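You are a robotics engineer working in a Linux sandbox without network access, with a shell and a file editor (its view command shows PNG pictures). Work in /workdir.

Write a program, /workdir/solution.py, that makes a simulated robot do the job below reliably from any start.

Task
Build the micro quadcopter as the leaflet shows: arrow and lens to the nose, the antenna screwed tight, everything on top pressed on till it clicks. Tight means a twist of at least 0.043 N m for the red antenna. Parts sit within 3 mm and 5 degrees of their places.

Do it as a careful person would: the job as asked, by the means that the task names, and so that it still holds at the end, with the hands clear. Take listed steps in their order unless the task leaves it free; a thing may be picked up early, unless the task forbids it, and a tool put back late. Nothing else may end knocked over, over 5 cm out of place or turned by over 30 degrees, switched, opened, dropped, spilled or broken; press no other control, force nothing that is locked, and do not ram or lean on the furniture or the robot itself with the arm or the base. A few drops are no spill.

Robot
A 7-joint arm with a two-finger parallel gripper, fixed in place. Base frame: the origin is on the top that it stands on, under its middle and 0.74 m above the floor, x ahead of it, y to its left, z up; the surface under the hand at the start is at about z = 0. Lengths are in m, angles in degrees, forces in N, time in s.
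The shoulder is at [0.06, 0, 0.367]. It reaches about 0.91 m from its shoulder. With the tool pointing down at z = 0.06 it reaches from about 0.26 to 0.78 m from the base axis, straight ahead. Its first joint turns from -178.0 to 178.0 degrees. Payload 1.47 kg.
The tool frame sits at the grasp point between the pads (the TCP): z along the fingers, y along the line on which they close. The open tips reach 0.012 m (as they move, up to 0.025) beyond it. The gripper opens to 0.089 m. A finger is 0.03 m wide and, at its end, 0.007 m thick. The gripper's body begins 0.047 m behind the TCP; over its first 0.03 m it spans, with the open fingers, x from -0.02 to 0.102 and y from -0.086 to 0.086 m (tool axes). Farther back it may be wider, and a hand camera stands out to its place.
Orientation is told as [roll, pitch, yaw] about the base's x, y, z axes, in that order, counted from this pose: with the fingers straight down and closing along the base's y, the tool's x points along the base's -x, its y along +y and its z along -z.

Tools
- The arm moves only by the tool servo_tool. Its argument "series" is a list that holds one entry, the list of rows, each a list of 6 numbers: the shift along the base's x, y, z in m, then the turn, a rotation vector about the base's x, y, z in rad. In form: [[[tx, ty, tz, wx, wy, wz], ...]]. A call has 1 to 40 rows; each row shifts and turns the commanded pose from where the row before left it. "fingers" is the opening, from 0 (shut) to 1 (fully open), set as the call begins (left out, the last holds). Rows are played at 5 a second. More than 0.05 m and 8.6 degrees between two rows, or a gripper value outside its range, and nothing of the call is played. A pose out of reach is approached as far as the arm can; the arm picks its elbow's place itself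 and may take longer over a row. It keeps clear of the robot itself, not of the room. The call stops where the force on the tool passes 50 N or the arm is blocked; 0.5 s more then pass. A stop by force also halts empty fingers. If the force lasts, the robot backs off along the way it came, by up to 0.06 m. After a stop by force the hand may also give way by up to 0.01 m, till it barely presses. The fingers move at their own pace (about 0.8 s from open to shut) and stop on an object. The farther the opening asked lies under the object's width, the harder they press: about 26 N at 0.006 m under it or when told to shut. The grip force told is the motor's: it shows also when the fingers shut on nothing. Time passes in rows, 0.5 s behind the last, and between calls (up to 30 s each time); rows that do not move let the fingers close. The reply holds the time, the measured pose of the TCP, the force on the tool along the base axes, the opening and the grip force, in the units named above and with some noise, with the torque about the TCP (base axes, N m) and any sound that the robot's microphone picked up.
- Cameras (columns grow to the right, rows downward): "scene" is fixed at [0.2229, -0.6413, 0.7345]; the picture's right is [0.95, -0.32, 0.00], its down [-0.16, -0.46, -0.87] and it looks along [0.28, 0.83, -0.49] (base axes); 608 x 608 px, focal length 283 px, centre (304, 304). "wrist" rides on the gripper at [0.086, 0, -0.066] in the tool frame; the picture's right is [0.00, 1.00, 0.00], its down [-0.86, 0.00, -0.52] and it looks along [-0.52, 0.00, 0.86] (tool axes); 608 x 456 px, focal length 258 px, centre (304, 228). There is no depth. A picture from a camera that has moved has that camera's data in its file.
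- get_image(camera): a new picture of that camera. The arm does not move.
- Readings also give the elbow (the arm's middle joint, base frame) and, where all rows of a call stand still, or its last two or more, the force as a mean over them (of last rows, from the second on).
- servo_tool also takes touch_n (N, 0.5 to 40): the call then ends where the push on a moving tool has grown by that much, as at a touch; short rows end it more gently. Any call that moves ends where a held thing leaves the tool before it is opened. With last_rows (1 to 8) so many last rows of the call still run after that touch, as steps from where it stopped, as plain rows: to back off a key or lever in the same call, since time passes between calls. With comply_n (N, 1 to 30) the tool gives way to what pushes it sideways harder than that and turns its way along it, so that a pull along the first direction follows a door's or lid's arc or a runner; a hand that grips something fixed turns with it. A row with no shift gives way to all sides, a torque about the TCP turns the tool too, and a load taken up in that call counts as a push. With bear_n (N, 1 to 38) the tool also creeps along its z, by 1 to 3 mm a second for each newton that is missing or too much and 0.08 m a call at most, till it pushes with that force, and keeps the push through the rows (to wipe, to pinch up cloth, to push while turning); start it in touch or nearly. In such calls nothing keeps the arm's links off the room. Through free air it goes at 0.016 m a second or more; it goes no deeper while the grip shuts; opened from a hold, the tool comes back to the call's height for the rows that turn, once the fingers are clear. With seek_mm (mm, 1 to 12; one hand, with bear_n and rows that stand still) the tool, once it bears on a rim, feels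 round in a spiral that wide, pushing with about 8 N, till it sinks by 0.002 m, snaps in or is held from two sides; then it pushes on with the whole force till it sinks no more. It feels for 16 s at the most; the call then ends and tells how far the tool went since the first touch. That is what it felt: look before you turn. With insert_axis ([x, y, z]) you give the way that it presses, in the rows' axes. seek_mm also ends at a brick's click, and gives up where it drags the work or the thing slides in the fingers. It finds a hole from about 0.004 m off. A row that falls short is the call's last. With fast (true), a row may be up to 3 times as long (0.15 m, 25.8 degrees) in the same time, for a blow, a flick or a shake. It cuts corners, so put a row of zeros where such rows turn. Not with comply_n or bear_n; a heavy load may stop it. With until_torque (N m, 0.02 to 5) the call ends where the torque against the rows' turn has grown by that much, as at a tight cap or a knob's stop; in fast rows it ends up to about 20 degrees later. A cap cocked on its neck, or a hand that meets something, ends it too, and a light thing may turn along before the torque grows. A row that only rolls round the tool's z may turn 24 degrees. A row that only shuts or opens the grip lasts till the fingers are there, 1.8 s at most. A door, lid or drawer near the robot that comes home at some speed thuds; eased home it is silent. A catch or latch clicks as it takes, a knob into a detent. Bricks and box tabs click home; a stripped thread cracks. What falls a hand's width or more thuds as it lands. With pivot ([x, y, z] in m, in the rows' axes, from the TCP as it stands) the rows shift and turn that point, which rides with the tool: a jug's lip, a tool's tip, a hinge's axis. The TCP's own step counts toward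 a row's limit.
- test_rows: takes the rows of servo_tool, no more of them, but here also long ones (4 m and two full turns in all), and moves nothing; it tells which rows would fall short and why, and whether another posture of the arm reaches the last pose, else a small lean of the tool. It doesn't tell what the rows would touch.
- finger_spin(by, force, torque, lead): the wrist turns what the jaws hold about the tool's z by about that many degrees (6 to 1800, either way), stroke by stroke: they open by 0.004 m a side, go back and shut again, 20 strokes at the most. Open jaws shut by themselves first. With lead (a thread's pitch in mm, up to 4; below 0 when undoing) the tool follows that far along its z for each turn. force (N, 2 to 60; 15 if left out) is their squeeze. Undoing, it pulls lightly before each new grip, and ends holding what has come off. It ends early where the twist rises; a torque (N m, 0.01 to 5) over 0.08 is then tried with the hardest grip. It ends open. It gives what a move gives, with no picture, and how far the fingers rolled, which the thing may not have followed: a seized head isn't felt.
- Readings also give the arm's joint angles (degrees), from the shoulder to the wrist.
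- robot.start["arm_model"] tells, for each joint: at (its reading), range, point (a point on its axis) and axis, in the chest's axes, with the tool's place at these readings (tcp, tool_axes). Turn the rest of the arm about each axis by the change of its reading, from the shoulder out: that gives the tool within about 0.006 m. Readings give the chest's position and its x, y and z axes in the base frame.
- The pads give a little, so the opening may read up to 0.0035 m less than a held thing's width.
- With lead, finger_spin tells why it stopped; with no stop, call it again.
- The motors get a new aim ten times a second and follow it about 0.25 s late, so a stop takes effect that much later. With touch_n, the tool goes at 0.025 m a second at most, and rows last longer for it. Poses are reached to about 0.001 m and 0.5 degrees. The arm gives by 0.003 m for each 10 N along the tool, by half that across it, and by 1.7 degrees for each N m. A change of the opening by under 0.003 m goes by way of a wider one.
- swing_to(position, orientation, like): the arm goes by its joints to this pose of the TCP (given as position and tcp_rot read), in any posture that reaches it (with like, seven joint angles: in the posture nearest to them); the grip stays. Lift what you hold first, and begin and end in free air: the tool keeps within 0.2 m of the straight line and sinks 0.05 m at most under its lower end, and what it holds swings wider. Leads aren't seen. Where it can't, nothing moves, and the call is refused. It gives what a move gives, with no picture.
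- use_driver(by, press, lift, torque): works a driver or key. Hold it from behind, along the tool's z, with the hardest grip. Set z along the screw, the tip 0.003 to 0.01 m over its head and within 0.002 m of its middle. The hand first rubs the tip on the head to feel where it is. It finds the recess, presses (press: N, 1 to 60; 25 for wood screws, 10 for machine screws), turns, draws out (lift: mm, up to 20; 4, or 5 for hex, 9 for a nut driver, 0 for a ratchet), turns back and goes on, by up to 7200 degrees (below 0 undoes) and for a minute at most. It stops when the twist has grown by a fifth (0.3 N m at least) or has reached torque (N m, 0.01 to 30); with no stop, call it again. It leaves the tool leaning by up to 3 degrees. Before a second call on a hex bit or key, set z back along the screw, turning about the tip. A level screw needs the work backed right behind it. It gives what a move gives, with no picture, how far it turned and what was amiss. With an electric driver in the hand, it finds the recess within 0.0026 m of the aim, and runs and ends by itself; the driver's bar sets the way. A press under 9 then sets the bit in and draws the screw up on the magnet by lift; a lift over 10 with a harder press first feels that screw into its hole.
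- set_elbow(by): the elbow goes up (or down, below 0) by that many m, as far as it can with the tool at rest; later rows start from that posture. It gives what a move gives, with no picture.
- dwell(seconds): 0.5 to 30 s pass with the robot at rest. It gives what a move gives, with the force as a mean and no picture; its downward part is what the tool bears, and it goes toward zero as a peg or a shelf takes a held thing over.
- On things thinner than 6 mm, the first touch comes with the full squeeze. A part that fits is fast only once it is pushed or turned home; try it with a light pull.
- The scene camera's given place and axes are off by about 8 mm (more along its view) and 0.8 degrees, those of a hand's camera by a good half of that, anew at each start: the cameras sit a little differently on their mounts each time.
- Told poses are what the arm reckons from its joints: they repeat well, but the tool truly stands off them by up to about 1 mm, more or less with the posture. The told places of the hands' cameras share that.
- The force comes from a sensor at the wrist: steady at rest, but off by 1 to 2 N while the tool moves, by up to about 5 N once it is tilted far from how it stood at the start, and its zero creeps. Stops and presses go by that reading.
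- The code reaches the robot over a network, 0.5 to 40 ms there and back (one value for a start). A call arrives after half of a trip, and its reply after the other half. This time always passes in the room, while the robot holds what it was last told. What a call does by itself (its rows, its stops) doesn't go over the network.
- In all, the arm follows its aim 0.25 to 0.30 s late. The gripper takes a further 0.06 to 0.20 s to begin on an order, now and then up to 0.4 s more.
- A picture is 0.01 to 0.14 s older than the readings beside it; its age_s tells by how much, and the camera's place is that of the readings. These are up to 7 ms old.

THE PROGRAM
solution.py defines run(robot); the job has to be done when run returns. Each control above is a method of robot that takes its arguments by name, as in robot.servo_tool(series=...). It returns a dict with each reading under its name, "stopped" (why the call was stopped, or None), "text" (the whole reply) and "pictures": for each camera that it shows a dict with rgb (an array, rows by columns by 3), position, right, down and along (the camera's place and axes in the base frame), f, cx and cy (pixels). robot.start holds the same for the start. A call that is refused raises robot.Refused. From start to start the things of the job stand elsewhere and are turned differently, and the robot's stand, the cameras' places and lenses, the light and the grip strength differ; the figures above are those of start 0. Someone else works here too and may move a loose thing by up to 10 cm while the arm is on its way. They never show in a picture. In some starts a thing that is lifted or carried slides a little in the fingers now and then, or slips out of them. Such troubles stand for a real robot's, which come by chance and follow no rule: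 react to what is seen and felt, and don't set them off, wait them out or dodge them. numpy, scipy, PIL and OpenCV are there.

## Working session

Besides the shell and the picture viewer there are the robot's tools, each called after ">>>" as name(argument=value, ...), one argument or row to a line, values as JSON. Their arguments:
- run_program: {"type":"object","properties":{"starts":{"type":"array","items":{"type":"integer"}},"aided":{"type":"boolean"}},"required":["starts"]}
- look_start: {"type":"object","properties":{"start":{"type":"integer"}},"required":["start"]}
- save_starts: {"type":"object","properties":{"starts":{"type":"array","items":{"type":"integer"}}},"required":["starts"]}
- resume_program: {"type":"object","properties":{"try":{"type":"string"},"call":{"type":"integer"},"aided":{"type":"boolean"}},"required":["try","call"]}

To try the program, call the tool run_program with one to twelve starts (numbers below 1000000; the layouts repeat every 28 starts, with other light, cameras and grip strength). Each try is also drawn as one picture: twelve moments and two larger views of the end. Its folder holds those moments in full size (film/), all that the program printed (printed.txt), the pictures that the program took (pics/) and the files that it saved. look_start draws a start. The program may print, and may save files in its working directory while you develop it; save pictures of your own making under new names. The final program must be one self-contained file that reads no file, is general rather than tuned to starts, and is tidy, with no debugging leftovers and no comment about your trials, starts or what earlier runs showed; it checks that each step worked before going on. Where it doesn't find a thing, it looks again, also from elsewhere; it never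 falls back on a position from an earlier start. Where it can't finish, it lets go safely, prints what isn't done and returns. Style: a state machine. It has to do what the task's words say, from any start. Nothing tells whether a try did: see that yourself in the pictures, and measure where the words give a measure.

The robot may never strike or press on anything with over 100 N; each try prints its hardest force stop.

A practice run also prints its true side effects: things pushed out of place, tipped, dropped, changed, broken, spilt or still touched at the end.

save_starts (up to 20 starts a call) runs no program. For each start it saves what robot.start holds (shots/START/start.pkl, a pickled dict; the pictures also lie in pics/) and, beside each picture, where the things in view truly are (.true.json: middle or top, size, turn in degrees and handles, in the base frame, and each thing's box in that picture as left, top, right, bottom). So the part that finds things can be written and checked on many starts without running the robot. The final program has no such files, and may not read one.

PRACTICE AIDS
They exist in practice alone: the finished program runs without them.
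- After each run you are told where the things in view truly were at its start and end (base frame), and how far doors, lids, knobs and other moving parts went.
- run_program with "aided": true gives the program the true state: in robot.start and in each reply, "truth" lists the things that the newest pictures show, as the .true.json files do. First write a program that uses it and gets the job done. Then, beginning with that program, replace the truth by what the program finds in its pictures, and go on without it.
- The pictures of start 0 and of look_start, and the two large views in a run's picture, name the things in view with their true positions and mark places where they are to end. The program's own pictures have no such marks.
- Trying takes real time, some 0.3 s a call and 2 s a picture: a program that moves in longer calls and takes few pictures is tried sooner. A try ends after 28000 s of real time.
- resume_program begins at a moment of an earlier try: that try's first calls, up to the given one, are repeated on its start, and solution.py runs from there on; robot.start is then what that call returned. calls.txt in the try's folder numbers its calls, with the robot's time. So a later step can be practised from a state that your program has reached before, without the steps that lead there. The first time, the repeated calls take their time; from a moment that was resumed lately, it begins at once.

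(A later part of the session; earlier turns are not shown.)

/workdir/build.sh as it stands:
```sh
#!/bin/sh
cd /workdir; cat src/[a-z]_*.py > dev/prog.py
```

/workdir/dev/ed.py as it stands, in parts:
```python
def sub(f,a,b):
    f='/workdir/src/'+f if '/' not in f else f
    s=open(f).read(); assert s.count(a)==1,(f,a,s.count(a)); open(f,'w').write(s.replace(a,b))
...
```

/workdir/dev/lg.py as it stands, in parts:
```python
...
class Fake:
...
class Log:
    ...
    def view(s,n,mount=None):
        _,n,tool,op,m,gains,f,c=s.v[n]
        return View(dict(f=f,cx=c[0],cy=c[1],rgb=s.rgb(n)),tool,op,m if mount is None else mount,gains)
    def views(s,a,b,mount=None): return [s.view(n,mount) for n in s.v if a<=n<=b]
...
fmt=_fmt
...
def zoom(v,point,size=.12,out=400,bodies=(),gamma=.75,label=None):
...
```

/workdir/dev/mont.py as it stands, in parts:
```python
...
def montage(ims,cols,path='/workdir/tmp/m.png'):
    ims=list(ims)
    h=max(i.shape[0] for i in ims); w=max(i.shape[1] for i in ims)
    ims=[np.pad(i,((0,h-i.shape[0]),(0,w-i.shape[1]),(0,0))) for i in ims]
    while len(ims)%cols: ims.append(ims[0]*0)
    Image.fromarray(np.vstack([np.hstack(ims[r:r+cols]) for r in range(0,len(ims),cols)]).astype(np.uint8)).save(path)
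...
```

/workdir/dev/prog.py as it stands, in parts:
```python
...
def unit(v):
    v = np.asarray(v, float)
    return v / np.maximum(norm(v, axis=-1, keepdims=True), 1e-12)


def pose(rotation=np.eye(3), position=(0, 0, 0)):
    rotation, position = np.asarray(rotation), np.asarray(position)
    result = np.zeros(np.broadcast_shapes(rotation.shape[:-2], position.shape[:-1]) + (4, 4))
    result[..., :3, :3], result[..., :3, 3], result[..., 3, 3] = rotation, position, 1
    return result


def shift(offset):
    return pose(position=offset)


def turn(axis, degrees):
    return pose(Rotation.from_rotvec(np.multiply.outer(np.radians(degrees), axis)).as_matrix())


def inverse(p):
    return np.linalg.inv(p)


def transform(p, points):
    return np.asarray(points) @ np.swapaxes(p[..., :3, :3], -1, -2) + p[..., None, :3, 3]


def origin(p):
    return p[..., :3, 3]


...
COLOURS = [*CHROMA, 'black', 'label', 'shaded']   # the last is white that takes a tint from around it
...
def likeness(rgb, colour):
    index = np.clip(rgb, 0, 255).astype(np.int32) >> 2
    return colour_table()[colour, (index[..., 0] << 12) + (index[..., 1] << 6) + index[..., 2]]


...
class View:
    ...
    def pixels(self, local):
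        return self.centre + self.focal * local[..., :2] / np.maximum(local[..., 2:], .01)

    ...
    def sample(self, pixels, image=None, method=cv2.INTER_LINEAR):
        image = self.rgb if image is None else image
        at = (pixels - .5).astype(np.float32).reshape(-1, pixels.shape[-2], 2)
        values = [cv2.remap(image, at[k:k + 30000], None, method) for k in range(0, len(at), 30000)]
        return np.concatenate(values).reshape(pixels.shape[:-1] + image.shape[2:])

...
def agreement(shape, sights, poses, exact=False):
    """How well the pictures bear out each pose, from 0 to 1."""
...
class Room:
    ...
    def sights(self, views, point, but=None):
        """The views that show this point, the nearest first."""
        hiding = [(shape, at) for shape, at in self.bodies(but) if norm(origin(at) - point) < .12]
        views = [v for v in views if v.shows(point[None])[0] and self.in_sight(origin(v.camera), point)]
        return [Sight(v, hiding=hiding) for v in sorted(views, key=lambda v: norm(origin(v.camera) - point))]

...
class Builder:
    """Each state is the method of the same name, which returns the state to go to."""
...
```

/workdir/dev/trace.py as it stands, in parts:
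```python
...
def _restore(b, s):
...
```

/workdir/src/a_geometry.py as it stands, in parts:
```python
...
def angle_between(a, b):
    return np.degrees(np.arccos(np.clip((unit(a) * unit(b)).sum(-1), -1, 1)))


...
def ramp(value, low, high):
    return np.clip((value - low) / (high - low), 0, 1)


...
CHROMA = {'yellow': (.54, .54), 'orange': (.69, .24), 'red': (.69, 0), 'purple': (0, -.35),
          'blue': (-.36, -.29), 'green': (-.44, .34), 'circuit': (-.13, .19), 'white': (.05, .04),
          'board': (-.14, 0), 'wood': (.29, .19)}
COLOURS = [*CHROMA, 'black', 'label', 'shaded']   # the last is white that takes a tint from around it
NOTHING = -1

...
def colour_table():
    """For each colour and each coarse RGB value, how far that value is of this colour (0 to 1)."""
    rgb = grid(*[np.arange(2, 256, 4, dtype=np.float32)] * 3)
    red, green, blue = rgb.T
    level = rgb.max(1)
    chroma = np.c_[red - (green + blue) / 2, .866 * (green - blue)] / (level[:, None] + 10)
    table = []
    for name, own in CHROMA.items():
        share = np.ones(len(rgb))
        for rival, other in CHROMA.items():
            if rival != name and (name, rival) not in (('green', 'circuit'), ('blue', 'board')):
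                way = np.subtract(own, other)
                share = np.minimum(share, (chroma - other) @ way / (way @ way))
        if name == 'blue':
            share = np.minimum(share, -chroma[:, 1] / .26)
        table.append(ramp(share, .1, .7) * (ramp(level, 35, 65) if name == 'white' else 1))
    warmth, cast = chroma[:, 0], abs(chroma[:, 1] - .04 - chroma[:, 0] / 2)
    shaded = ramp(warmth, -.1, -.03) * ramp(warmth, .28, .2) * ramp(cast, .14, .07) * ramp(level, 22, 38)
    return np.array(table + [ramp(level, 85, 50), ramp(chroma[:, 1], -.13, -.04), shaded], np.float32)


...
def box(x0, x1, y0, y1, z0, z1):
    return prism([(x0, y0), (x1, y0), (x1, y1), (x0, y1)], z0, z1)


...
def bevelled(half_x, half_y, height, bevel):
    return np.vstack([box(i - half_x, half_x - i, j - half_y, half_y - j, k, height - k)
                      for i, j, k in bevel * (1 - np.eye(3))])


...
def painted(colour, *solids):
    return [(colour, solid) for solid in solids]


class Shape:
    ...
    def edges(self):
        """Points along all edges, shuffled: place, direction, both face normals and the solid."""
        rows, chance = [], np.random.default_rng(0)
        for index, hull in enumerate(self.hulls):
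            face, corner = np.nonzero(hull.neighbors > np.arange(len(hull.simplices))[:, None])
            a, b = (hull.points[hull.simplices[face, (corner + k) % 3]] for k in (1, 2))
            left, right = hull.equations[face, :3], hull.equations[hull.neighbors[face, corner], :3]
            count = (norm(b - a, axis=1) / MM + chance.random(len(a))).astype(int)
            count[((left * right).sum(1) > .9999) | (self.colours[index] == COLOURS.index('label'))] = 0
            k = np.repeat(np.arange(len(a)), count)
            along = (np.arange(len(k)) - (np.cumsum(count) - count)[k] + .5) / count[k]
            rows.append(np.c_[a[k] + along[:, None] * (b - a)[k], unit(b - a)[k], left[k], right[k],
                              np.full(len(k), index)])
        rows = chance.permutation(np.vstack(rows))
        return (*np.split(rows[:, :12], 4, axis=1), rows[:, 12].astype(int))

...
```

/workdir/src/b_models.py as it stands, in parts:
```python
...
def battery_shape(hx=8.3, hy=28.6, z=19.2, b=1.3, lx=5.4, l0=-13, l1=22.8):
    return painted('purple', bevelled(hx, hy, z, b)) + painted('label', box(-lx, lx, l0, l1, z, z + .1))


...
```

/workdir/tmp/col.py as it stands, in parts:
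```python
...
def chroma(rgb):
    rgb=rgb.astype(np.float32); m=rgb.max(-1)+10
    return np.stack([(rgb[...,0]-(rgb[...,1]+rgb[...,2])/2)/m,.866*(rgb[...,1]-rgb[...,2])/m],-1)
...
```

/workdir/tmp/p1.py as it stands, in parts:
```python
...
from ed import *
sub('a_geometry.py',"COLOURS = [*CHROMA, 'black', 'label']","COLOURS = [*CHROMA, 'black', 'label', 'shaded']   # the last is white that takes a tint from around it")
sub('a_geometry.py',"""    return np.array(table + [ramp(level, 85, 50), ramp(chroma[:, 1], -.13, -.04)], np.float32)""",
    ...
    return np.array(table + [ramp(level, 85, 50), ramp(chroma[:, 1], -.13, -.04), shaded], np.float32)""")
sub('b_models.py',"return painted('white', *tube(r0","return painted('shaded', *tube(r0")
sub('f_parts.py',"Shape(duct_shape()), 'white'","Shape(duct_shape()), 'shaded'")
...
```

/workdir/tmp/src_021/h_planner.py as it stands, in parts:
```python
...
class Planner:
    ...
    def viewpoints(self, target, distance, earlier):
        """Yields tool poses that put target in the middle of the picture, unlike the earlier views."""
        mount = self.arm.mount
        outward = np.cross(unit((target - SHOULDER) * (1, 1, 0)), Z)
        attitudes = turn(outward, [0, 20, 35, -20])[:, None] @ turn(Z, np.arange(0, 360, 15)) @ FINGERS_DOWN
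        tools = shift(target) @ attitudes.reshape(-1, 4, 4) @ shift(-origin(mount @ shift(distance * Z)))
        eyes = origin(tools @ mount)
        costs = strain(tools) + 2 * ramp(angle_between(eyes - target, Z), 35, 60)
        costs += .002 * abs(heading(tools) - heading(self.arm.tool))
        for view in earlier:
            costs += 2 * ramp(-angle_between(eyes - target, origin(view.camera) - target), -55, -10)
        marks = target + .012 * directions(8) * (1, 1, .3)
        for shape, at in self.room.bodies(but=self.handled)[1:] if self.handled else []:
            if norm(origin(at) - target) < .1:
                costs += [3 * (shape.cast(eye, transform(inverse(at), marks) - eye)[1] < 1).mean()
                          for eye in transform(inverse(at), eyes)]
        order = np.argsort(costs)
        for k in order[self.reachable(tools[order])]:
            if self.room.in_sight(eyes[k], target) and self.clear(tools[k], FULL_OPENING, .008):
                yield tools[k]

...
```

```bash
cd /workdir && cat tmp/e9.py && cat dev/lg.py && cat dev/trace.py && ls runs 2>/dev/null | tail -20; ls
```

```text
import sys; sys.path.insert(0,'/workdir/dev')
from lg import *
from lg import _restore
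ims=[]
for a in sys.argv[1:]:
    name,n=a.split(':'); n=int(n); L=Log(name)
    k=[i for i,e in enumerate(L.states) if e[1]=='inspect' and e[2]==n][0]; e,nxt=L.states[k],L.states[k+1]
    b=Builder(Fake(L.start)); _restore(b,e[3]); r,it=b.room,b.item; K=it.kind; V=L.views(n+1,nxt[2])
    for m in range(2,len(V)+1):
        fits=r.identify(K,r.sights(V[:m],it.centre,it),it.centre,[it.pose]); print(a,m,K.in_doubt(fits))
        for p,s in fits: print('   %.3f'%s,fmt(p),'up',(p[:3,2]).round(2),'y',p[:3,1].round(2))
    ims+=[zoom(v,it.centre,.12,330,[(K.shape,fits[0][0])],label=a) for v in V]
    ims+=[zoom(v,origin(v.tool),.12,330,label='next') for v in L.views(nxt[2]+1,nxt[2]+16)[:3]]
montage(ims,4)
import sys,time,pickle,glob,re; sys.path.insert(0,'/workdir/dev')
import importlib, prog
from prog import *
from mont import montage
from off import overlay, text
from PIL import Image
exec(open('/workdir/dev/trace.py').read())
np.set_printoptions(precision=2,suppress=True,linewidth=160)
class Fake:
    Refused=type('Refused',(Exception,),{})
    def __init__(s,start): s.start=start
    def test_rows(s,**k): return {}
class Log:
    def __init__(s,name):
        s.dir=sorted(glob.glob(f'/workdir/runs/{name}'))[0]; s.e=[]
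        with open(s.dir+'/log.pkl','rb') as f:
            while True:
                try: s.e.append(pickle.load(f))
                except EOFError: break
        s.start=s.e[0][1]
        s.v={e[1]:e for e in s.e if e[0]=='view'}
        s.states=[e for e in s.e if e[0]=='state']
        fs=sorted(glob.glob(s.dir+'/pics/*_wrist.png'),key=lambda f:int(f.split('/')[-1].split('_')[0]))
        s.files=dict(zip(list(s.v)[::-1],fs[::-1]))
    def rgb(s,n): return np.array(Image.open(s.files[n]).convert('RGB'))
    def view(s,n,mount=None):
        _,n,tool,op,m,gains,f,c=s.v[n]
        return View(dict(f=f,cx=c[0],cy=c[1],rgb=s.rgb(n)),tool,op,m if mount is None else mount,gains)
    def views(s,a,b,mount=None): return [s.view(n,mount) for n in s.v if a<=n<=b]
    def state(s,n,name=None):
        return [e for e in s.states if e[2]<=n and (name is None or e[1]==name)][-1]
    def builder(s,n,name=None):
        e=s.state(n,name); b=Builder(Fake(s.start)); _restore(b,e[3]); T=e[3]['tool']
        b.arm.reading=dict(s.start,position=origin(T),tcp_rot=Rotation.from_matrix((T@FINGERS_DOWN)[:3,:3]).as_euler('xyz',degrees=True),grip_width=e[3]['opening'])
        return b
fmt=_fmt
def whole(v,bodies=(),scale=1,gamma=.75,label=None):
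    im=cv2.resize((255*np.clip(v.rgb/255.,0,1)**gamma).astype(np.uint8),None,fx=scale,fy=scale,interpolation=cv2.INTER_CUBIC)
    for shape,T in bodies:
        o,_,local=Sight(v).features(shape,T[None],True); P=transform(local,o[...,:3])[0]
        for p in v.pixels(P[P[:,2]>.02])*scale: cv2.circle(im,(int(p[0]),int(p[1])),0,(255,0,255),-1)
    im=im[::-1,::-1].copy()
    return text(im,label) if label else im
def zoom(v,point,size=.12,out=400,bodies=(),gamma=.75,label=None):
    loc=transform(inverse(v.camera),np.array(point)[None])[0]; c=v.pixels(loc); w=size*v.focal/max(loc[2],.05); s=out/w
    A=np.array([[s,0,out/2-s*(c[0]-.5)],[0,s,out/2-s*(c[1]-.5)]])
    im=cv2.warpAffine(v.rgb,A,(out,out),flags=cv2.INTER_CUBIC); im=(255*np.clip(im/255.,0,1)**gamma).astype(np.uint8)
    for shape,T in bodies:
        o,_,local=Sight(v).features(shape,T[None],True); P=transform(local,o[...,:3])[0]
        for p in (v.pixels(P[P[:,2]>.02])-c)*s+out/2: cv2.circle(im,(int(round(p[0])),int(round(p[1]))),1,(255,0,255),-1)
    im=im[::-1,::-1].copy()
    return text(im,label) if label else im
def flat(v,T,cx,cy,size,z=0,out=600,step=.01,gamma=.75):
    g=(np.arange(out)-out/2+.5)*size/out; Xg,Yg=np.meshgrid(g+cx,cy-g)
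    P=transform(T,np.stack([Xg,Yg,Xg*0+z],-1)); im=v.sample(v.project(P),method=cv2.INTER_CUBIC)
    im=(255*np.clip(im/255.,0,1)**gamma).astype(np.uint8).copy()
    for x in np.arange(np.ceil((cx-size/2)/step),np.floor((cx+size/2)/step)+1)*step:
        for y in np.arange(np.ceil((cy-size/2)/step),np.floor((cy+size/2)/step)+1)*step:
            cv2.drawMarker(im,(int((x-cx)/size*out+out/2),int((cy-y)/size*out+out/2)),(255,0,255) if round(x/step)%5 or round(y/step)%5 else (0,255,0),cv2.MARKER_CROSS,3)
    return im


# ---- development trace
import pickle, time, traceback
RESUME = None
MOST_TRIES = 7
class _Proxy:
    def __init__(s, robot, out, n=0):
        s._r, s._out, s.n, s.start, s.Refused, s.clock = robot, out, n, robot.start, robot.Refused, 0
    def __getattr__(s, name):
        f = getattr(s._r, name)
        def call(**kw):
            s.n += 1
            try:
                r = f(**kw)
            except s._r.Refused as e:
                s._out(f'  #{s.n} {name} REFUSED {e}'); raise
            s.clock = r.get('clock', s.clock)
            if name == 'test_rows':
                if r.get('would fall short'): s._out(f"  #{s.n} test_rows {str(r.get('would fall short'))[:200]}")
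            elif name == 'get_image':
                s._out(f'  #{s.n} image' + (f" HEARD {r['heard']}" if r.get('heard') else ''))
            else:
                rows = len(kw['series'][0]) if 'series' in kw else ''
                opts = {k: (round(v, 3) if isinstance(v, float) else v) for k, v in kw.items() if k not in ('series', 'position', 'orientation', 'like')}
                s._out(f"  #{s.n} t={s.clock} {name} {rows} {opts} p={r['position']} rot={r['tcp_rot']} F={r['force']} w={r['grip_width']} g={r['finger_force']} j={[round(a) for a in r['joint angles']]}"
                       + (f" STOP {r['stopped']}" if r.get('stopped') else '') + (f" HEARD {r['heard']}" if r.get('heard') else ''))
            return r
        return call
def _fmt(p):
    return f"({p[0,3]*1e3:.1f},{p[1,3]*1e3:.1f},{p[2,3]*1e3:.1f}) tilt {angle_between(p[:3,2],Z):.1f} yaw {np.degrees(np.arctan2(p[1,0],p[0,0])):.1f}"
def _snap(b):
    r = b.room; it = lambda i: (i.kind.name, i.pose.copy(), i.score, i.near, i.trouble)
    return dict(mount=b.arm.mount, told=b.arm.told_mount, gains=b.arm.gains, tool=b.arm.tool, opening=b.arm.opening, hold=b.hold, failed=list(b.failed), tries=b.tries, surveys=b.surveys,
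                plan=b.plan and dict(b.plan.__dict__), snaps=(b.snaps, b.arm.snaps, list(b.arm.pops), b.tight, b.lost_catches), joints=b.arm.reading['joint angles'], steps=[leaflet_steps().index(s) for s in b.steps],
                room=r and dict(frame=r.frame, jig=r.jig, leaflet=r.leaflet, built=[it(i) for i in r.built], loose=[it(i) for i in r.loose], dismissed=[it(i) for i in r.dismissed]),
                item=r.loose.index(b.item) if r and b.item in r.loose else None)
def _restore(b, s):
    ALL = leaflet_steps(); kinds = {st.kind.name: st.kind for st in ALL}; it = lambda t: Item(kinds[t[0]], *t[1:])
    b.arm.mount, b.arm.told_mount, b.arm.gains = s['mount'], s['told'], s['gains']
    b.hold, b.failed, b.tries, b.surveys = s['hold'], s['failed'], s['tries'], s['surveys']
    if 'snaps' in s:
        b.snaps, b.arm.snaps, b.arm.pops, b.tight, b.lost_catches = s['snaps']; b.steps = [ALL[i] for i in s['steps']]
    b.plan = s['plan'] and Grip(**{'held': s['plan']['tool'], **s['plan']})
    if s['room']:
        q = s['room']; b.room = r = Room(q['frame']); r.jig, r.leaflet = q['jig'], q['leaflet']
        if isinstance(q['built'], int):
            r.built = [Item(st.kind, r.frame @ st.seat) for st in ALL[:q['built']]]; b.steps = ALL[q['built']:]
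            b.snaps = b.arm.snaps = sum(i.kind.joint is Joint.CATCH for i in r.built)
        else:
            r.built = [it(t) for t in q['built']]
        r.loose, r.dismissed = [it(t) for t in q['loose']], [it(t) for t in q['dismissed']]
        b.item = None if s['item'] is None else r.loose[s['item']]
def run(robot):
    tf, lf = open('trace.txt', 'w'), open('log.pkl', 'wb')
    def out(s): tf.write(s + '\n'); tf.flush()
    def log(*a): pickle.dump(a, lf); lf.flush()
    px = _Proxy(robot, out, RESUME[1] if RESUME else 0)
    if RESUME:
        px.start = {**RESUME[3], **{k: v for k, v in robot.start.items() if k not in ('pictures', 'arm_model')}}
        px.start['pictures'] = RESUME[3]['pictures']
    start0 = RESUME[3] if RESUME else {k: ({c: {a: b for a, b in p.items() if a != 'rgb'} for c, p in v.items()} if k == 'pictures' else v) for k, v in robot.start.items()}
    log('start', start0)
    if RESUME:
        now, px.start = px.start, start0
    b = Builder(px)
    if RESUME:
        b.arm.reading = now; b.arm.aim = b.arm.tool; _restore(b, RESUME[2])
    def wrap(cls, name, before=None, after=None):
        f = getattr(cls, name)
        def g(*a, **k):
            t = time.process_time()
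            if before: before(*a, **k)
            try:
                r = f(*a, **k)
            except Setback as e:
                out(f'  !! {name}: {e}'); raise
            if after: after(r, time.process_time() - t, *a, **k)
            return r
        setattr(cls, name, g)
    for st in State:
        n = st.name.lower()
        def before(s, n=n):
            out(f"== {n} #{px.n} t={px.clock} tries={s.tries} built={len(s.room.built) if s.room else 0} " + (f'{s.item.kind.name} {_fmt(s.item.pose)} score {s.item.score:.2f}' if s.item else ''))
            log('state', n, px.n, _snap(s))
        wrap(Builder, n, before)
    wrap(Builder, 'straighten', before=lambda s: out(f"  !! straighten {s.arm.reading['joint angles']} vs {s.arm.kinematics.solve(s.arm.tool[None])[0][0].round()}"))
    wrap(Builder, 'press', after=lambda r, t, s, seat, most: out(f'  pressed clicked={s.clicked} height {s.height_over(seat)*1e3:.1f}'))
    wrap(Arm, 'look', after=lambda v, t, s: log('view', px.n, v.tool, v.opening, v.mount, s.gains, v.focal, v.centre))
    wrap(Builder, 'discover', after=lambda r, t, s, v: out(f'  discover {t:.1f}s frame {_fmt(s.room.frame)}\n' + '\n'.join(f'     {i.kind.name} {_fmt(i.pose)} {i.score:.2f}' for i in s.room.loose)))
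    wrap(Builder, 'measure_hold', after=lambda r, t, s, v: (out(f'  hold moved {r[0]*1e3:.2f} turned {r[1]:.1f} score {agreement(s.item.kind.shape,[Sight(v,in_hand=True,frame=v.tool)],s.hold[None],True)[0]:.2f} part {_fmt(s.arm.tool@s.hold)}'), log('hold', px.n, s.item.kind.name, s.hold)))
    wrap(Builder, 'measure_frame', after=lambda r, t, s, v: out(f'  frame {_fmt(s.room.frame)}'))
    wrap(Planner, 'grip_for', after=lambda r, t, s, *a: out(f'  grip_for {t:.1f}s ' + (f'direct={r.direct} w={r.width*1e3:.1f} open={r.opening*1e3:.1f} lean={lean(s.handled.pose@r.tool):.0f} slant={lean(r.tool):.0f} heading={heading(s.handled.pose@r.tool):.0f} at={(origin(r.tool)*1e3).round(1)}' if r else 'None')))
    wrap(Room, 'confirm', after=lambda r, t, s, item, *a: out(f'  confirm {r} {_fmt(item.pose)}'))
    def seat_fit(r, t, s, item, views, clicked):
        sights = [Sight(view, hiding=s.bodies(but=item)) for view in views]
        fitted, score = polish(item.kind.shape, sights, item.pose, (.0005, .0005, .003, .02, .02, .05), (4, 3, 2, 1.5))
        out(f'  on_seat {r} clicked={clicked} score {score:.2f} off {_fmt(inverse(item.pose)@fitted)}')
    wrap(Room, 'on_seat', after=seat_fit)
    try:
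        if RESUME:
            first = State[RESUME[0].upper()]
            state = first
            while state is not State.FINISH and b.tries <= MOST_TRIES:
                try:
                    state = getattr(b, state.name.lower())()
                except (Setback, b.robot.Refused) as trouble:
                    print(f'{state.name}: {trouble}')
                    state = b.recover(trouble)
                if len(RESUME) > 4 and len(b.room.built) >= RESUME[4]: break
            b.finish()
        else:
            b.run()
    except Exception:
        out(traceback.format_exc()); raise
    finally:
        print(f'clock {px.clock} calls {px.n} cpu {time.process_time():.0f} rss {__import__("resource").getrusage(0).ru_maxrss//1024}')
015_start21
015_start27
015_start6
015_start8
016_start6
017_start6
018_start6
019_start6
020_start17
020_start2
020_start3
020_start7
021_start11
021_start12
021_start14
021_start17
021_start2
021_start25
021_start4
021_start9
build.sh
dev
mk.sh
pics
runs
shots
solution.py
src
start0
tmp
tr.sh
```

```bash
cd /workdir && cat > tmp/f1.py <<'E'
import sys; sys.path.insert(0,'/workdir/dev')
from lg import *
from lg import _restore
import os
ims=[]
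for d in sorted(glob.glob('/workdir/runs/02[01]_start*')):
    name=os.path.basename(d); L=Log(name)
    for k,e in enumerate(L.states[:-1]):
        if e[1]!='inspect' or e[3]['item'] is None: continue
        if e[3]['room']['loose'][e[3]['item']][0]!='battery': continue
        nxt=L.states[k+1]
        if nxt[3]['item'] is None: continue
        P=nxt[3]['room']['loose'][nxt[3]['item']][1]
        V=L.views(e[2]+1,nxt[2]); c=origin(P@shift((0,0,.0096)))
        print(name,e[2],len(V),fmt(P))
        ims+=[zoom(v,c,.09,220,gamma=1,label=f'{name[2:]}:{e[2]}') for v in V]
montage(ims,7)
E
python tmp/f1.py
```

```text
020_start3 140 3 (317.7,-130.2,-0.4) tilt 5.2 yaw 145.8
020_start7 122 4 (666.5,168.0,18.0) tilt 0.0 yaw 176.6
021_start11 115 4 (526.9,118.8,18.0) tilt 0.0 yaw -104.0
021_start12 133 4 (708.4,354.9,18.0) tilt 0.0 yaw -166.7
021_start14 148 4 (637.0,224.3,18.0) tilt 0.0 yaw -87.5
021_start17 232 4 (703.4,105.0,8.3) tilt 90.0 yaw 33.0
021_start17 336 4 (586.0,220.6,37.3) tilt 180.0 yaw -157.7
021_start17 364 4 (579.2,195.5,18.0) tilt 0.0 yaw 168.2
021_start2 121 4 (606.9,262.5,18.0) tilt 0.0 yaw 149.3
021_start25 183 4 (236.6,-611.6,18.0) tilt 0.0 yaw -80.6
021_start9 116 4 (555.2,188.9,18.0) tilt 0.0 yaw 84.4
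```

View /workdir/tmp/m.png

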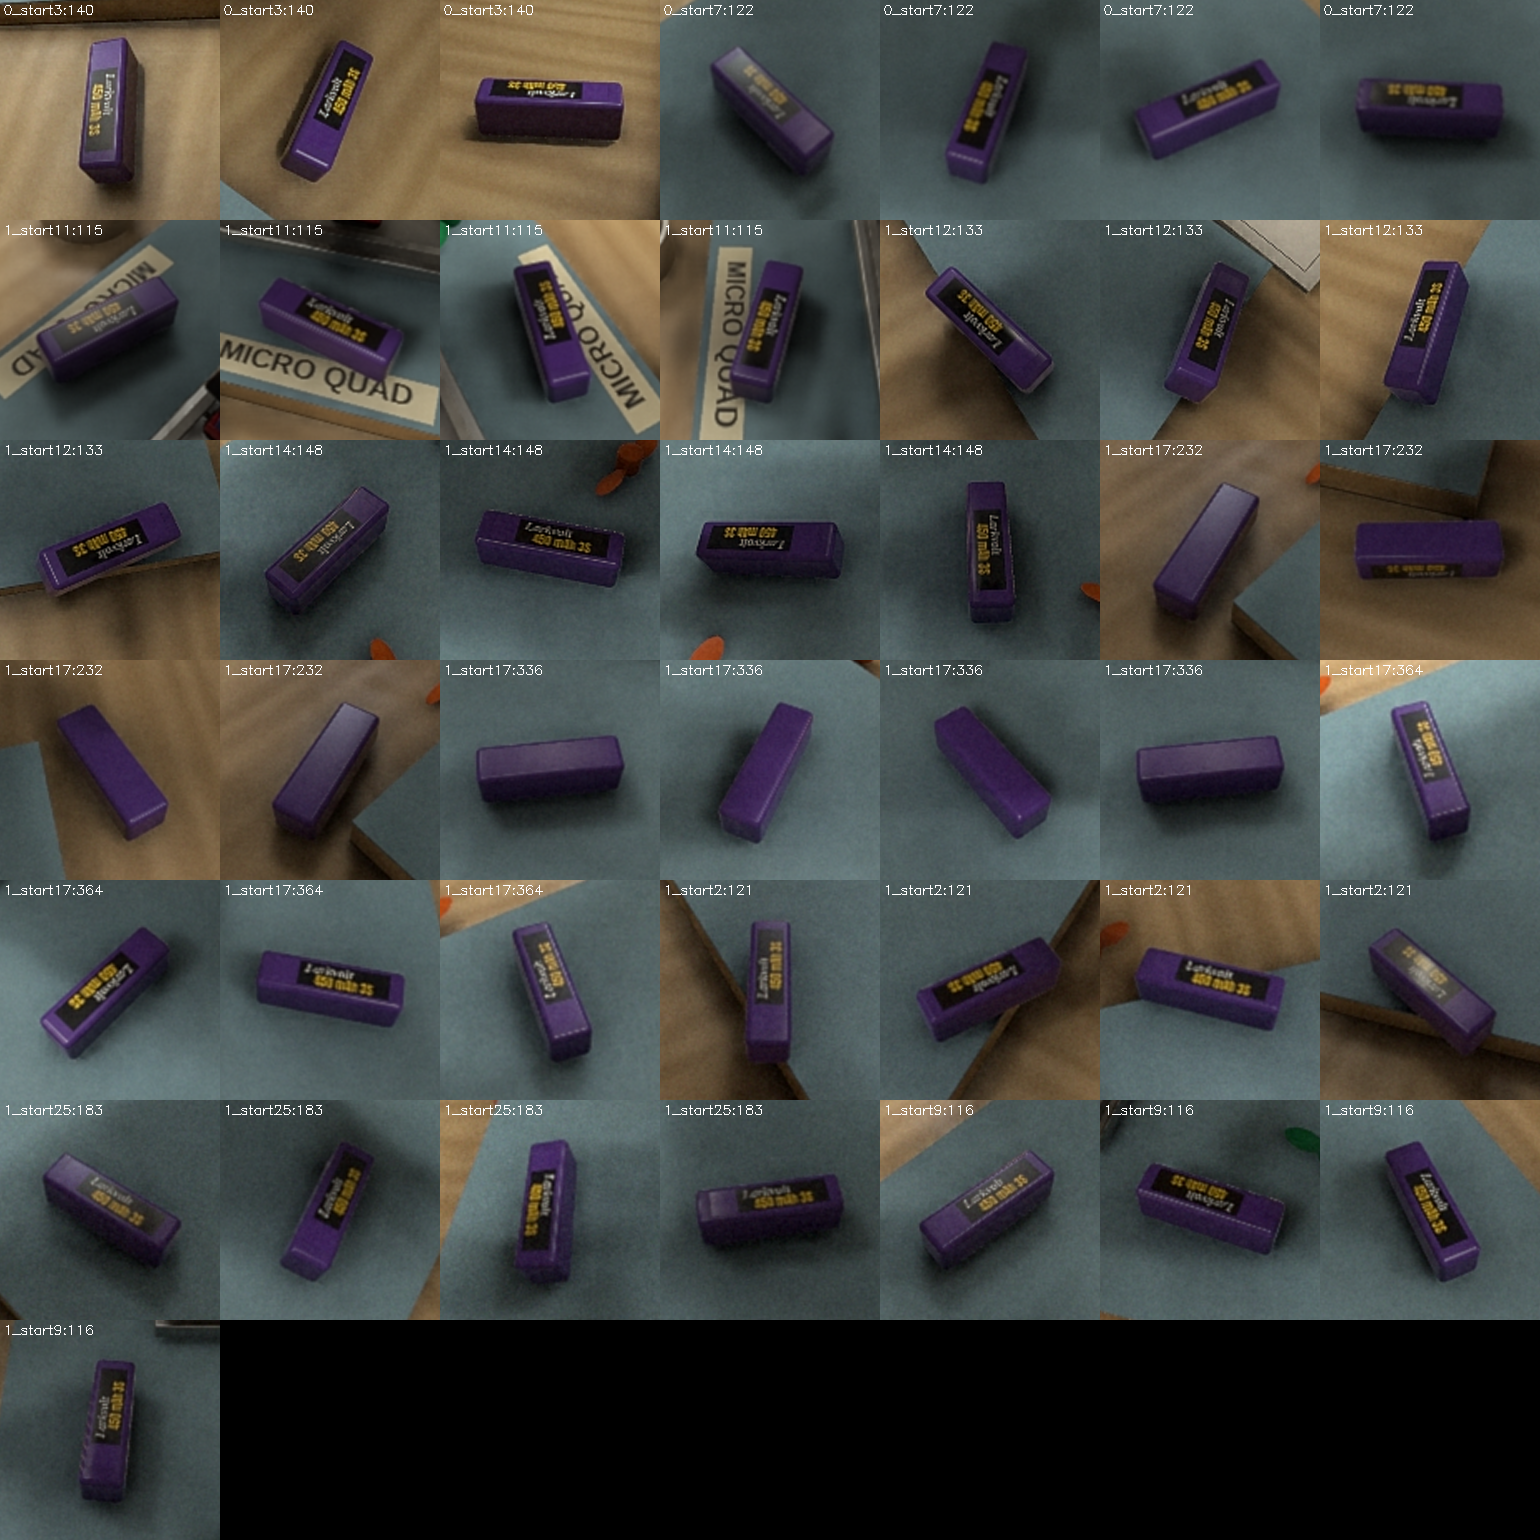

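```bash
cd /workdir && ./build.sh && cat > tmp/f2.py <<'E'
import sys; sys.path.insert(0,'/workdir/dev')
from lg import *
from lg import _restore
import os
def marking(shape, sights, at):
    out=[]
    place,normal,solid=shape.surface
    k=(shape.colours[solid]==COLOURS.index('label'))&(normal[:,2]>.9)
    for s in sights:
        local=inverse(s.camera)@at; eye=origin(inverse(local))
        facing=unit(eye-place[k])[:,2].mean()
        pts=transform(local,place[k])
        rgb=s.view.sample(s.view.pixels(pts)[None])[0]
        out.append((round(facing,2),round(float(likeness(rgb,COLOURS.index('label')).mean()),2),round(float(likeness(rgb,COLOURS.index('purple')).mean()),2)) if facing>0 else None)
    return out
for d in sorted(glob.glob('/workdir/runs/02[01]_start*')):
    name=os.path.basename(d); L=Log(name)
    for k,e in enumerate(L.states[:-1]):
        if e[1]!='inspect' or e[3]['item'] is None: continue
        if e[3]['room']['loose'][e[3]['item']][0]!='battery': continue
        nxt=L.states[k+1]
        if nxt[3]['item'] is None: continue
        b=Builder(Fake(L.start)); _restore(b,e[3]); r,it=b.room,b.item; K=it.kind
        P=nxt[3]['room']['loose'][nxt[3]['item']][1]
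        V=L.views(e[2]+1,nxt[2]); S=r.sights(V,it.centre,it)
        print(name,e[2])
        m=shift(K.shape.middle)
        for T in [pose(),turn(Z,180),turn(Y,180),turn(X,180)]:
            Q=P@m@T@inverse(m)
            print('   %.3f'%agreement(K.shape,S,Q[None],True)[0],[x and tuple(map(float,x)) for x in marking(K.shape,S,Q)])
E
python tmp/f2.py; python tmp/e9.py 021_start17:232
```

```text
020_start3 140
   0.569 [(0.67, 0.62, 0.36), (0.83, 0.74, 0.25), (0.83, 0.94, 0.06)]
   0.530 [(0.67, 0.5, 0.48), (0.85, 0.58, 0.4), (0.81, 0.71, 0.28)]
   0.490 [None, None, None]
   0.502 [None, None, None]
020_start7 122
   0.636 [(0.84, 0.8, 0.17), (0.85, 0.74, 0.22), (0.83, 0.92, 0.07), (0.82, 0.77, 0.2)]
   0.590 [(0.84, 0.6, 0.38), (0.83, 0.6, 0.38), (0.84, 0.69, 0.28), (0.83, 0.6, 0.38)]
   0.567 [None, None, None, None]
   0.587 [None, None, None, None]
021_start11 115
   0.628 [(0.85, 0.76, 0.21), (0.85, 0.92, 0.07), (0.84, 0.77, 0.2), (0.82, 0.78, 0.2)]
   0.585 [(0.83, 0.59, 0.39), (0.83, 0.69, 0.29), (0.83, 0.61, 0.38), (0.85, 0.59, 0.39)]
   0.563 [None, None, None, None]
   0.574 [None, None, None, None]
021_start12 133
   0.689 [(0.78, 0.75, 0.22), (0.93, 0.76, 0.22), (0.8, 0.82, 0.15), (0.94, 0.81, 0.15)]
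   0.643 [(0.79, 0.59, 0.39), (0.92, 0.58, 0.4), (0.78, 0.63, 0.35), (0.96, 0.64, 0.35)]
   0.614 [None, None, None, None]
   0.615 [None, None, None, None]
021_start14 148
   0.729 [(0.8, 0.73, 0.23), (0.86, 0.81, 0.16), (0.85, 0.88, 0.09), (0.84, 0.83, 0.14)]
   0.674 [(0.82, 0.6, 0.39), (0.83, 0.62, 0.36), (0.83, 0.68, 0.3), (0.84, 0.59, 0.39)]
   0.660 [None, None, None, None]
   0.675 [None, None, None, None]
021_start17 232
   0.642 [(0.18, 1.0, 0.0), (0.19, 1.0, 0.0), (0.23, 0.97, 0.02), None]
   0.636 [(0.19, 1.0, 0.0), (0.19, 0.99, 0.0), (0.23, 0.99, 0.01), None]
   0.576 [None, None, None, (0.49, 0.88, 0.08)]
   0.560 [None, None, None, (0.49, 0.62, 0.35)]
021_start17 336
   0.809 [None, None, None, None]
   0.806 [None, None, None, None]
   0.674 [(0.84, 0.0, 0.92), (0.84, 0.0, 1.0), (0.84, 0.0, 0.94), (0.82, 0.0, 1.0)]
   0.670 [(0.84, 0.0, 0.92), (0.82, 0.0, 1.0), (0.84, 0.0, 0.94), (0.84, 0.0, 1.0)]
021_start17 364
   0.680 [(0.79, 0.78, 0.17), (0.79, 0.8, 0.16), (0.86, 0.72, 0.24), (0.91, 0.78, 0.19)]
   0.639 [(0.81, 0.63, 0.36), (0.81, 0.62, 0.37), (0.86, 0.59, 0.4), (0.89, 0.59, 0.4)]
   0.612 [None, None, None, None]
   0.624 [None, None, None, None]
021_start2 121
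   0.711 [(0.84, 0.77, 0.21), (0.83, 0.98, 0.02), (0.83, 0.81, 0.15), (0.84, 0.75, 0.22)]
   0.666 [(0.83, 0.61, 0.37), (0.84, 0.73, 0.24), (0.85, 0.64, 0.35), (0.83, 0.59, 0.4)]
   0.637 [None, None, None, None]
   0.653 [None, None, None, None]
021_start25 183
   0.688 [(0.84, 0.95, 0.05), (0.8, 0.73, 0.23), (0.83, 0.79, 0.17), (0.82, 0.81, 0.16)]
   0.638 [(0.83, 0.7, 0.24), (0.78, 0.57, 0.4), (0.83, 0.62, 0.33), (0.84, 0.6, 0.38)]
   0.619 [None, None, None, None]
   0.629 [None, None, None, None]
021_start9 116
   0.681 [(0.83, 0.91, 0.08), (0.83, 0.87, 0.11), (0.83, 0.76, 0.21), (0.85, 0.76, 0.2)]
   0.622 [(0.85, 0.65, 0.33), (0.85, 0.63, 0.35), (0.84, 0.61, 0.37), (0.83, 0.59, 0.38)]
   0.611 [None, None, None, None]
   0.624 [None, None, None, None]
021_start17:232 2 True
   0.640 (703.3,104.9,8.3) tilt 90.0 yaw -175.0 up [-0.31  0.95 -0.  ] y [0.95 0.31 0.  ]
   0.637 (703.3,104.9,8.3) tilt 90.0 yaw 5.2 up [-0.31  0.95 -0.  ] y [-0.95 -0.31 -0.  ]
   0.636 (703.3,104.9,8.3) tilt 90.0 yaw 5.2 up [-0.31  0.95 -0.  ] y [-0.95 -0.31 -0.  ]
   0.628 (700.1,114.3,19.0) tilt 171.5 yaw -72.7 up [ 0.06 -0.13 -0.99] y [-0.95 -0.3  -0.02]
   0.625 (700.1,114.2,19.0) tilt 171.5 yaw 107.3 up [ 0.06 -0.13 -0.99] y [0.95 0.3  0.02]
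   0.606 (697.4,123.1,8.3) tilt 90.0 yaw -3.4 up [ 0.31 -0.95  0.  ] y [0.95 0.31 0.  ]
021_start17:232 3 True
   0.654 (703.3,105.2,8.3) tilt 90.0 yaw 6.0 up [-0.3   0.95 -0.  ] y [-0.95 -0.3  -0.  ]
   0.654 (703.3,105.2,8.3) tilt 90.0 yaw 5.3 up [-0.3   0.95 -0.  ] y [-0.95 -0.3  -0.  ]
   0.647 (703.3,105.2,8.3) tilt 90.0 yaw -177.9 up [-0.3   0.95 -0.  ] y [0.95 0.3  0.  ]
   0.647 (703.3,105.2,8.3) tilt 90.0 yaw -176.4 up [-0.3   0.95 -0.  ] y [0.95 0.3  0.  ]
   0.598 (699.9,114.6,18.8) tilt 169.4 yaw -73.3 up [ 0.08 -0.17 -0.98] y [-0.96 -0.29 -0.03]
   0.588 (699.9,114.6,18.8) tilt 169.4 yaw 106.7 up [ 0.08 -0.17 -0.98] y [0.96 0.29 0.03]
021_start17:232 4 True
   0.642 (703.4,105.0,8.3) tilt 90.0 yaw 33.0 up [-0.3   0.95  0.  ] y [-0.95 -0.3  -0.  ]
   0.642 (703.4,105.0,8.3) tilt 90.0 yaw 33.4 up [-0.3   0.95  0.  ] y [-0.95 -0.3  -0.  ]
   0.637 (703.4,105.0,8.3) tilt 90.0 yaw -149.4 up [-0.3   0.95  0.  ] y [0.95 0.3  0.  ]
   0.637 (703.4,105.0,8.3) tilt 90.0 yaw -149.7 up [-0.3   0.95  0.  ] y [0.95 0.3  0.  ]
   0.595 (700.0,114.5,18.9) tilt 169.6 yaw -73.3 up [ 0.08 -0.16 -0.98] y [-0.96 -0.29 -0.03]
   0.595 (700.0,114.5,18.9) tilt 169.6 yaw 106.7 up [ 0.08 -0.16 -0.98] y [0.96 0.29 0.03]
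```

```bash
cd /workdir && cat dev/ed.py && cat > tmp/ed1.py <<'E'
import sys; sys.path.insert(0,'/workdir/dev')
from ed import *
sub('a_geometry.py',"""COLOURS = [*CHROMA, 'black', 'label', 'shaded']   # the last is white that takes a tint from around it
""","""# 'shaded' is white that takes a tint from around it; 'blank' is the purple beside the battery's label.
COLOURS = [*CHROMA, 'black', 'shaded', 'label', 'blank']
""")
sub('a_geometry.py',"""    return np.array(table + [ramp(level, 85, 50), ramp(chroma[:, 1], -.13, -.04), shaded], np.float32)""",
"""    label = ramp(chroma[:, 1], -.13, -.04)
    return np.array(table + [ramp(level, 85, 50), shaded, label, 1 - label], np.float32)""")
sub('a_geometry.py',"(self.colours[index] == COLOURS.index('label'))","(self.colours[index] >= COLOURS.index('label'))")
sub('b_models.py',"""    return painted('purple', bevelled(hx, hy, z, b)) + painted('label', box(-lx, lx, l0, l1, z, z + .1))""",
"""    return (painted('purple', bevelled(hx, hy, z, b)) + painted('label', box(-lx, lx, l0, l1, z, z + .1))
            + painted('blank', box(-lx, lx, -25, l0 - 1, z, z + .1)))""")
sub('h_planner.py',"""        for view in earlier:
            costs += 2 * ramp(-angle_between(eyes - target, origin(view.camera) - target), -55, -10)
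""","""        unlike = [angle_between(eyes - target, origin(view.camera) - target) for view in earlier]
        costs += 2 * ramp(np.min(unlike, axis=0, initial=55), 55, 10)
""")
E
python tmp/ed1.py && ./build.sh && python tmp/f2.py | cut -c1-60; python tmp/e9.py 021_start17:232 021_start9:116
```

```text
def sub(f,a,b):
    f='/workdir/src/'+f if '/' not in f else f
    s=open(f).read(); assert s.count(a)==1,(f,a,s.count(a)); open(f,'w').write(s.replace(a,b))
def between(f,a,b,new):
    f='/workdir/src/'+f
    s=open(f).read(); i=s.index(a); j=s.index(b,i+1) if b else len(s); open(f,'w').write(s[:i]+new+s[j:])
020_start3 140
   0.576 [(0.67, 0.62, 0.36), (0.83, 0.74, 0.25), (0.83, 0.9
   0.523 [(0.67, 0.5, 0.48), (0.85, 0.58, 0.4), (0.81, 0.71,
   0.487 [None, None, None]
   0.503 [None, None, None]
020_start7 122
   0.640 [(0.84, 0.8, 0.17), (0.85, 0.74, 0.22), (0.83, 0.92
   0.560 [(0.84, 0.6, 0.38), (0.83, 0.6, 0.38), (0.84, 0.69,
   0.570 [None, None, None, None]
   0.585 [None, None, None, None]
021_start11 115
   0.629 [(0.85, 0.76, 0.21), (0.85, 0.92, 0.07), (0.84, 0.7
   0.565 [(0.83, 0.59, 0.39), (0.83, 0.69, 0.29), (0.83, 0.6
   0.556 [None, None, None, None]
   0.580 [None, None, None, None]
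021_start12 133
   0.695 [(0.78, 0.75, 0.22), (0.93, 0.76, 0.22), (0.8, 0.82
   0.616 [(0.79, 0.59, 0.39), (0.92, 0.58, 0.4), (0.78, 0.63
   0.610 [None, None, None, None]
   0.618 [None, None, None, None]
021_start14 148
   0.726 [(0.8, 0.73, 0.23), (0.86, 0.81, 0.16), (0.85, 0.88
   0.653 [(0.82, 0.6, 0.39), (0.83, 0.62, 0.36), (0.83, 0.68
   0.661 [None, None, None, None]
   0.678 [None, None, None, None]
021_start17 232
   0.638 [(0.18, 1.0, 0.0), (0.19, 1.0, 0.0), (0.23, 0.97, 0
   0.648 [(0.19, 1.0, 0.0), (0.19, 0.99, 0.0), (0.23, 0.99, 
   0.567 [None, None, None, (0.49, 0.88, 0.08)]
   0.549 [None, None, None, (0.49, 0.62, 0.35)]
021_start17 336
   0.806 [None, None, None, None]
   0.805 [None, None, None, None]
   0.697 [(0.84, 0.0, 0.92), (0.84, 0.0, 1.0), (0.84, 0.0, 0
   0.695 [(0.84, 0.0, 0.92), (0.82, 0.0, 1.0), (0.84, 0.0, 0
021_start17 364
   0.683 [(0.79, 0.78, 0.17), (0.79, 0.8, 0.16), (0.86, 0.72
   0.621 [(0.81, 0.63, 0.36), (0.81, 0.62, 0.37), (0.86, 0.5
   0.608 [None, None, None, None]
   0.627 [None, None, None, None]
021_start2 121
   0.713 [(0.84, 0.77, 0.21), (0.83, 0.98, 0.02), (0.83, 0.8
   0.642 [(0.83, 0.61, 0.37), (0.84, 0.73, 0.24), (0.85, 0.6
   0.639 [None, None, None, None]
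   0.657 [None, None, None, None]
021_start25 183
   0.686 [(0.84, 0.95, 0.05), (0.8, 0.73, 0.23), (0.83, 0.79
   0.615 [(0.83, 0.7, 0.24), (0.78, 0.57, 0.4), (0.83, 0.62,
   0.618 [None, None, None, None]
   0.627 [None, None, None, None]
021_start9 116
   0.683 [(0.83, 0.91, 0.08), (0.83, 0.87, 0.11), (0.83, 0.7
   0.595 [(0.85, 0.65, 0.33), (0.85, 0.63, 0.35), (0.84, 0.6
   0.609 [None, None, None, None]
   0.620 [None, None, None, None]
021_start17:232 2 True
   0.656 (703.3,104.9,8.3) tilt 90.0 yaw -172.4 up [-0.3   0.95 -0.  ] y [0.95 0.3  0.  ]
   0.656 (703.3,104.9,8.3) tilt 90.0 yaw -172.5 up [-0.3   0.95 -0.  ] y [0.95 0.3  0.  ]
   0.637 (697.4,123.1,8.3) tilt 90.0 yaw 177.0 up [ 0.31 -0.95  0.  ] y [-0.95 -0.31 -0.  ]
   0.637 (703.3,104.9,8.3) tilt 90.0 yaw 6.3 up [-0.3   0.95 -0.  ] y [-0.95 -0.3  -0.  ]
   0.623 (700.1,114.3,19.0) tilt 171.5 yaw -72.7 up [ 0.06 -0.13 -0.99] y [-0.95 -0.3  -0.02]
   0.599 (697.4,123.1,8.3) tilt 90.0 yaw -4.9 up [ 0.31 -0.95  0.  ] y [0.95 0.31 0.  ]
021_start17:232 3 True
   0.655 (703.3,105.2,8.3) tilt 90.0 yaw -155.8 up [-0.3   0.95  0.  ] y [0.95 0.3  0.  ]
   0.655 (703.3,105.2,8.3) tilt 90.0 yaw -157.7 up [-0.3   0.95  0.  ] y [0.95 0.3  0.  ]
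   0.647 (703.3,105.2,8.3) tilt 90.0 yaw 28.4 up [-0.3   0.95  0.  ] y [-0.95 -0.3  -0.  ]
   0.647 (703.3,105.2,8.3) tilt 90.0 yaw 28.5 up [-0.3   0.95  0.  ] y [-0.95 -0.3  -0.  ]
   0.604 (699.9,114.6,18.8) tilt 169.4 yaw 106.7 up [ 0.08 -0.17 -0.98] y [0.96 0.29 0.03]
   0.593 (699.9,114.6,18.8) tilt 169.4 yaw -73.3 up [ 0.08 -0.17 -0.98] y [-0.96 -0.29 -0.03]
021_start17:232 4 True
   0.649 (703.4,105.0,8.3) tilt 90.0 yaw -148.3 up [-0.3   0.95  0.  ] y [0.95 0.3  0.  ]
   0.649 (703.4,105.0,8.3) tilt 90.0 yaw -148.5 up [-0.3   0.95  0.  ] y [0.95 0.3  0.  ]
   0.637 (703.4,105.0,8.3) tilt 90.0 yaw 34.9 up [-0.3   0.95  0.  ] y [-0.95 -0.3  -0.  ]
   0.637 (703.4,105.0,8.3) tilt 90.0 yaw 35.0 up [-0.3   0.95  0.  ] y [-0.95 -0.3  -0.  ]
   0.609 (700.0,114.5,18.9) tilt 169.6 yaw 106.7 up [ 0.08 -0.16 -0.98] y [0.96 0.29 0.03]
   0.596 (699.6,115.9,19.2) tilt 156.1 yaw -72.7 up [ 0.13 -0.38 -0.91] y [-0.95 -0.3  -0.01]
021_start9:116 2 True
   0.651 (555.2,188.8,18.0) tilt 0.0 yaw 84.2 up [-0. -0.  1.] y [-0.99  0.1  -0.  ]
   0.651 (555.2,188.8,18.0) tilt 0.0 yaw 84.1 up [-0. -0.  1.] y [-0.99  0.1  -0.  ]
   0.605 (555.4,189.0,18.8) tilt 0.3 yaw -95.4 up [-0. -0.  1.] y [ 1.   -0.09  0.  ]
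   0.603 (555.2,188.9,37.3) tilt 180.0 yaw 84.3 up [ 0.  0. -1.] y [ 0.99 -0.1   0.  ]
   0.596 (555.2,188.9,37.3) tilt 180.0 yaw -95.7 up [ 0.  0. -1.] y [-0.99  0.1  -0.  ]
   0.596 (555.2,188.8,37.3) tilt 180.0 yaw -95.8 up [ 0.  0. -1.] y [-0.99  0.1  -0.  ]
021_start9:116 3 True
   0.690 (555.3,188.8,18.0) tilt 0.0 yaw 84.2 up [-0.  0.  1.] y [-0.99  0.1  -0.  ]
   0.689 (555.3,188.8,18.0) tilt 0.0 yaw 84.2 up [-0.  0.  1.] y [-0.99  0.1  -0.  ]
   0.630 (555.3,188.8,37.3) tilt 180.0 yaw 84.3 up [ 0. -0. -1.] y [ 0.99 -0.1   0.  ]
   0.630 (555.3,188.8,37.3) tilt 180.0 yaw 84.3 up [ 0. -0. -1.] y [ 0.99 -0.1   0.  ]
   0.627 (555.3,188.8,37.3) tilt 180.0 yaw -95.7 up [ 0. -0. -1.] y [-0.99  0.1  -0.  ]
   0.601 (555.3,188.8,18.0) tilt 0.0 yaw -95.8 up [-0.  0.  1.] y [ 0.99 -0.1   0.  ]
021_start9:116 4 False
   0.683 (555.2,188.9,18.0) tilt 0.0 yaw 84.4 up [-0. -0.  1.] y [-1.   0.1 -0. ]
   0.683 (555.2,188.9,18.0) tilt 0.0 yaw 84.4 up [-0. -0.  1.] y [-1.   0.1 -0. ]
   0.620 (555.2,188.9,37.3) tilt 180.0 yaw 84.5 up [ 0.  0. -1.] y [ 1.  -0.1  0. ]
   0.620 (555.2,188.9,37.3) tilt 180.0 yaw 84.5 up [ 0.  0. -1.] y [ 1.  -0.1  0. ]
   0.607 (555.2,188.9,37.3) tilt 180.0 yaw -95.5 up [ 0.  0. -1.] y [-1.   0.1 -0. ]
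   0.596 (555.2,188.9,18.0) tilt 0.0 yaw -95.6 up [-0. -0.  1.] y [ 1.  -0.1  0. ]
```

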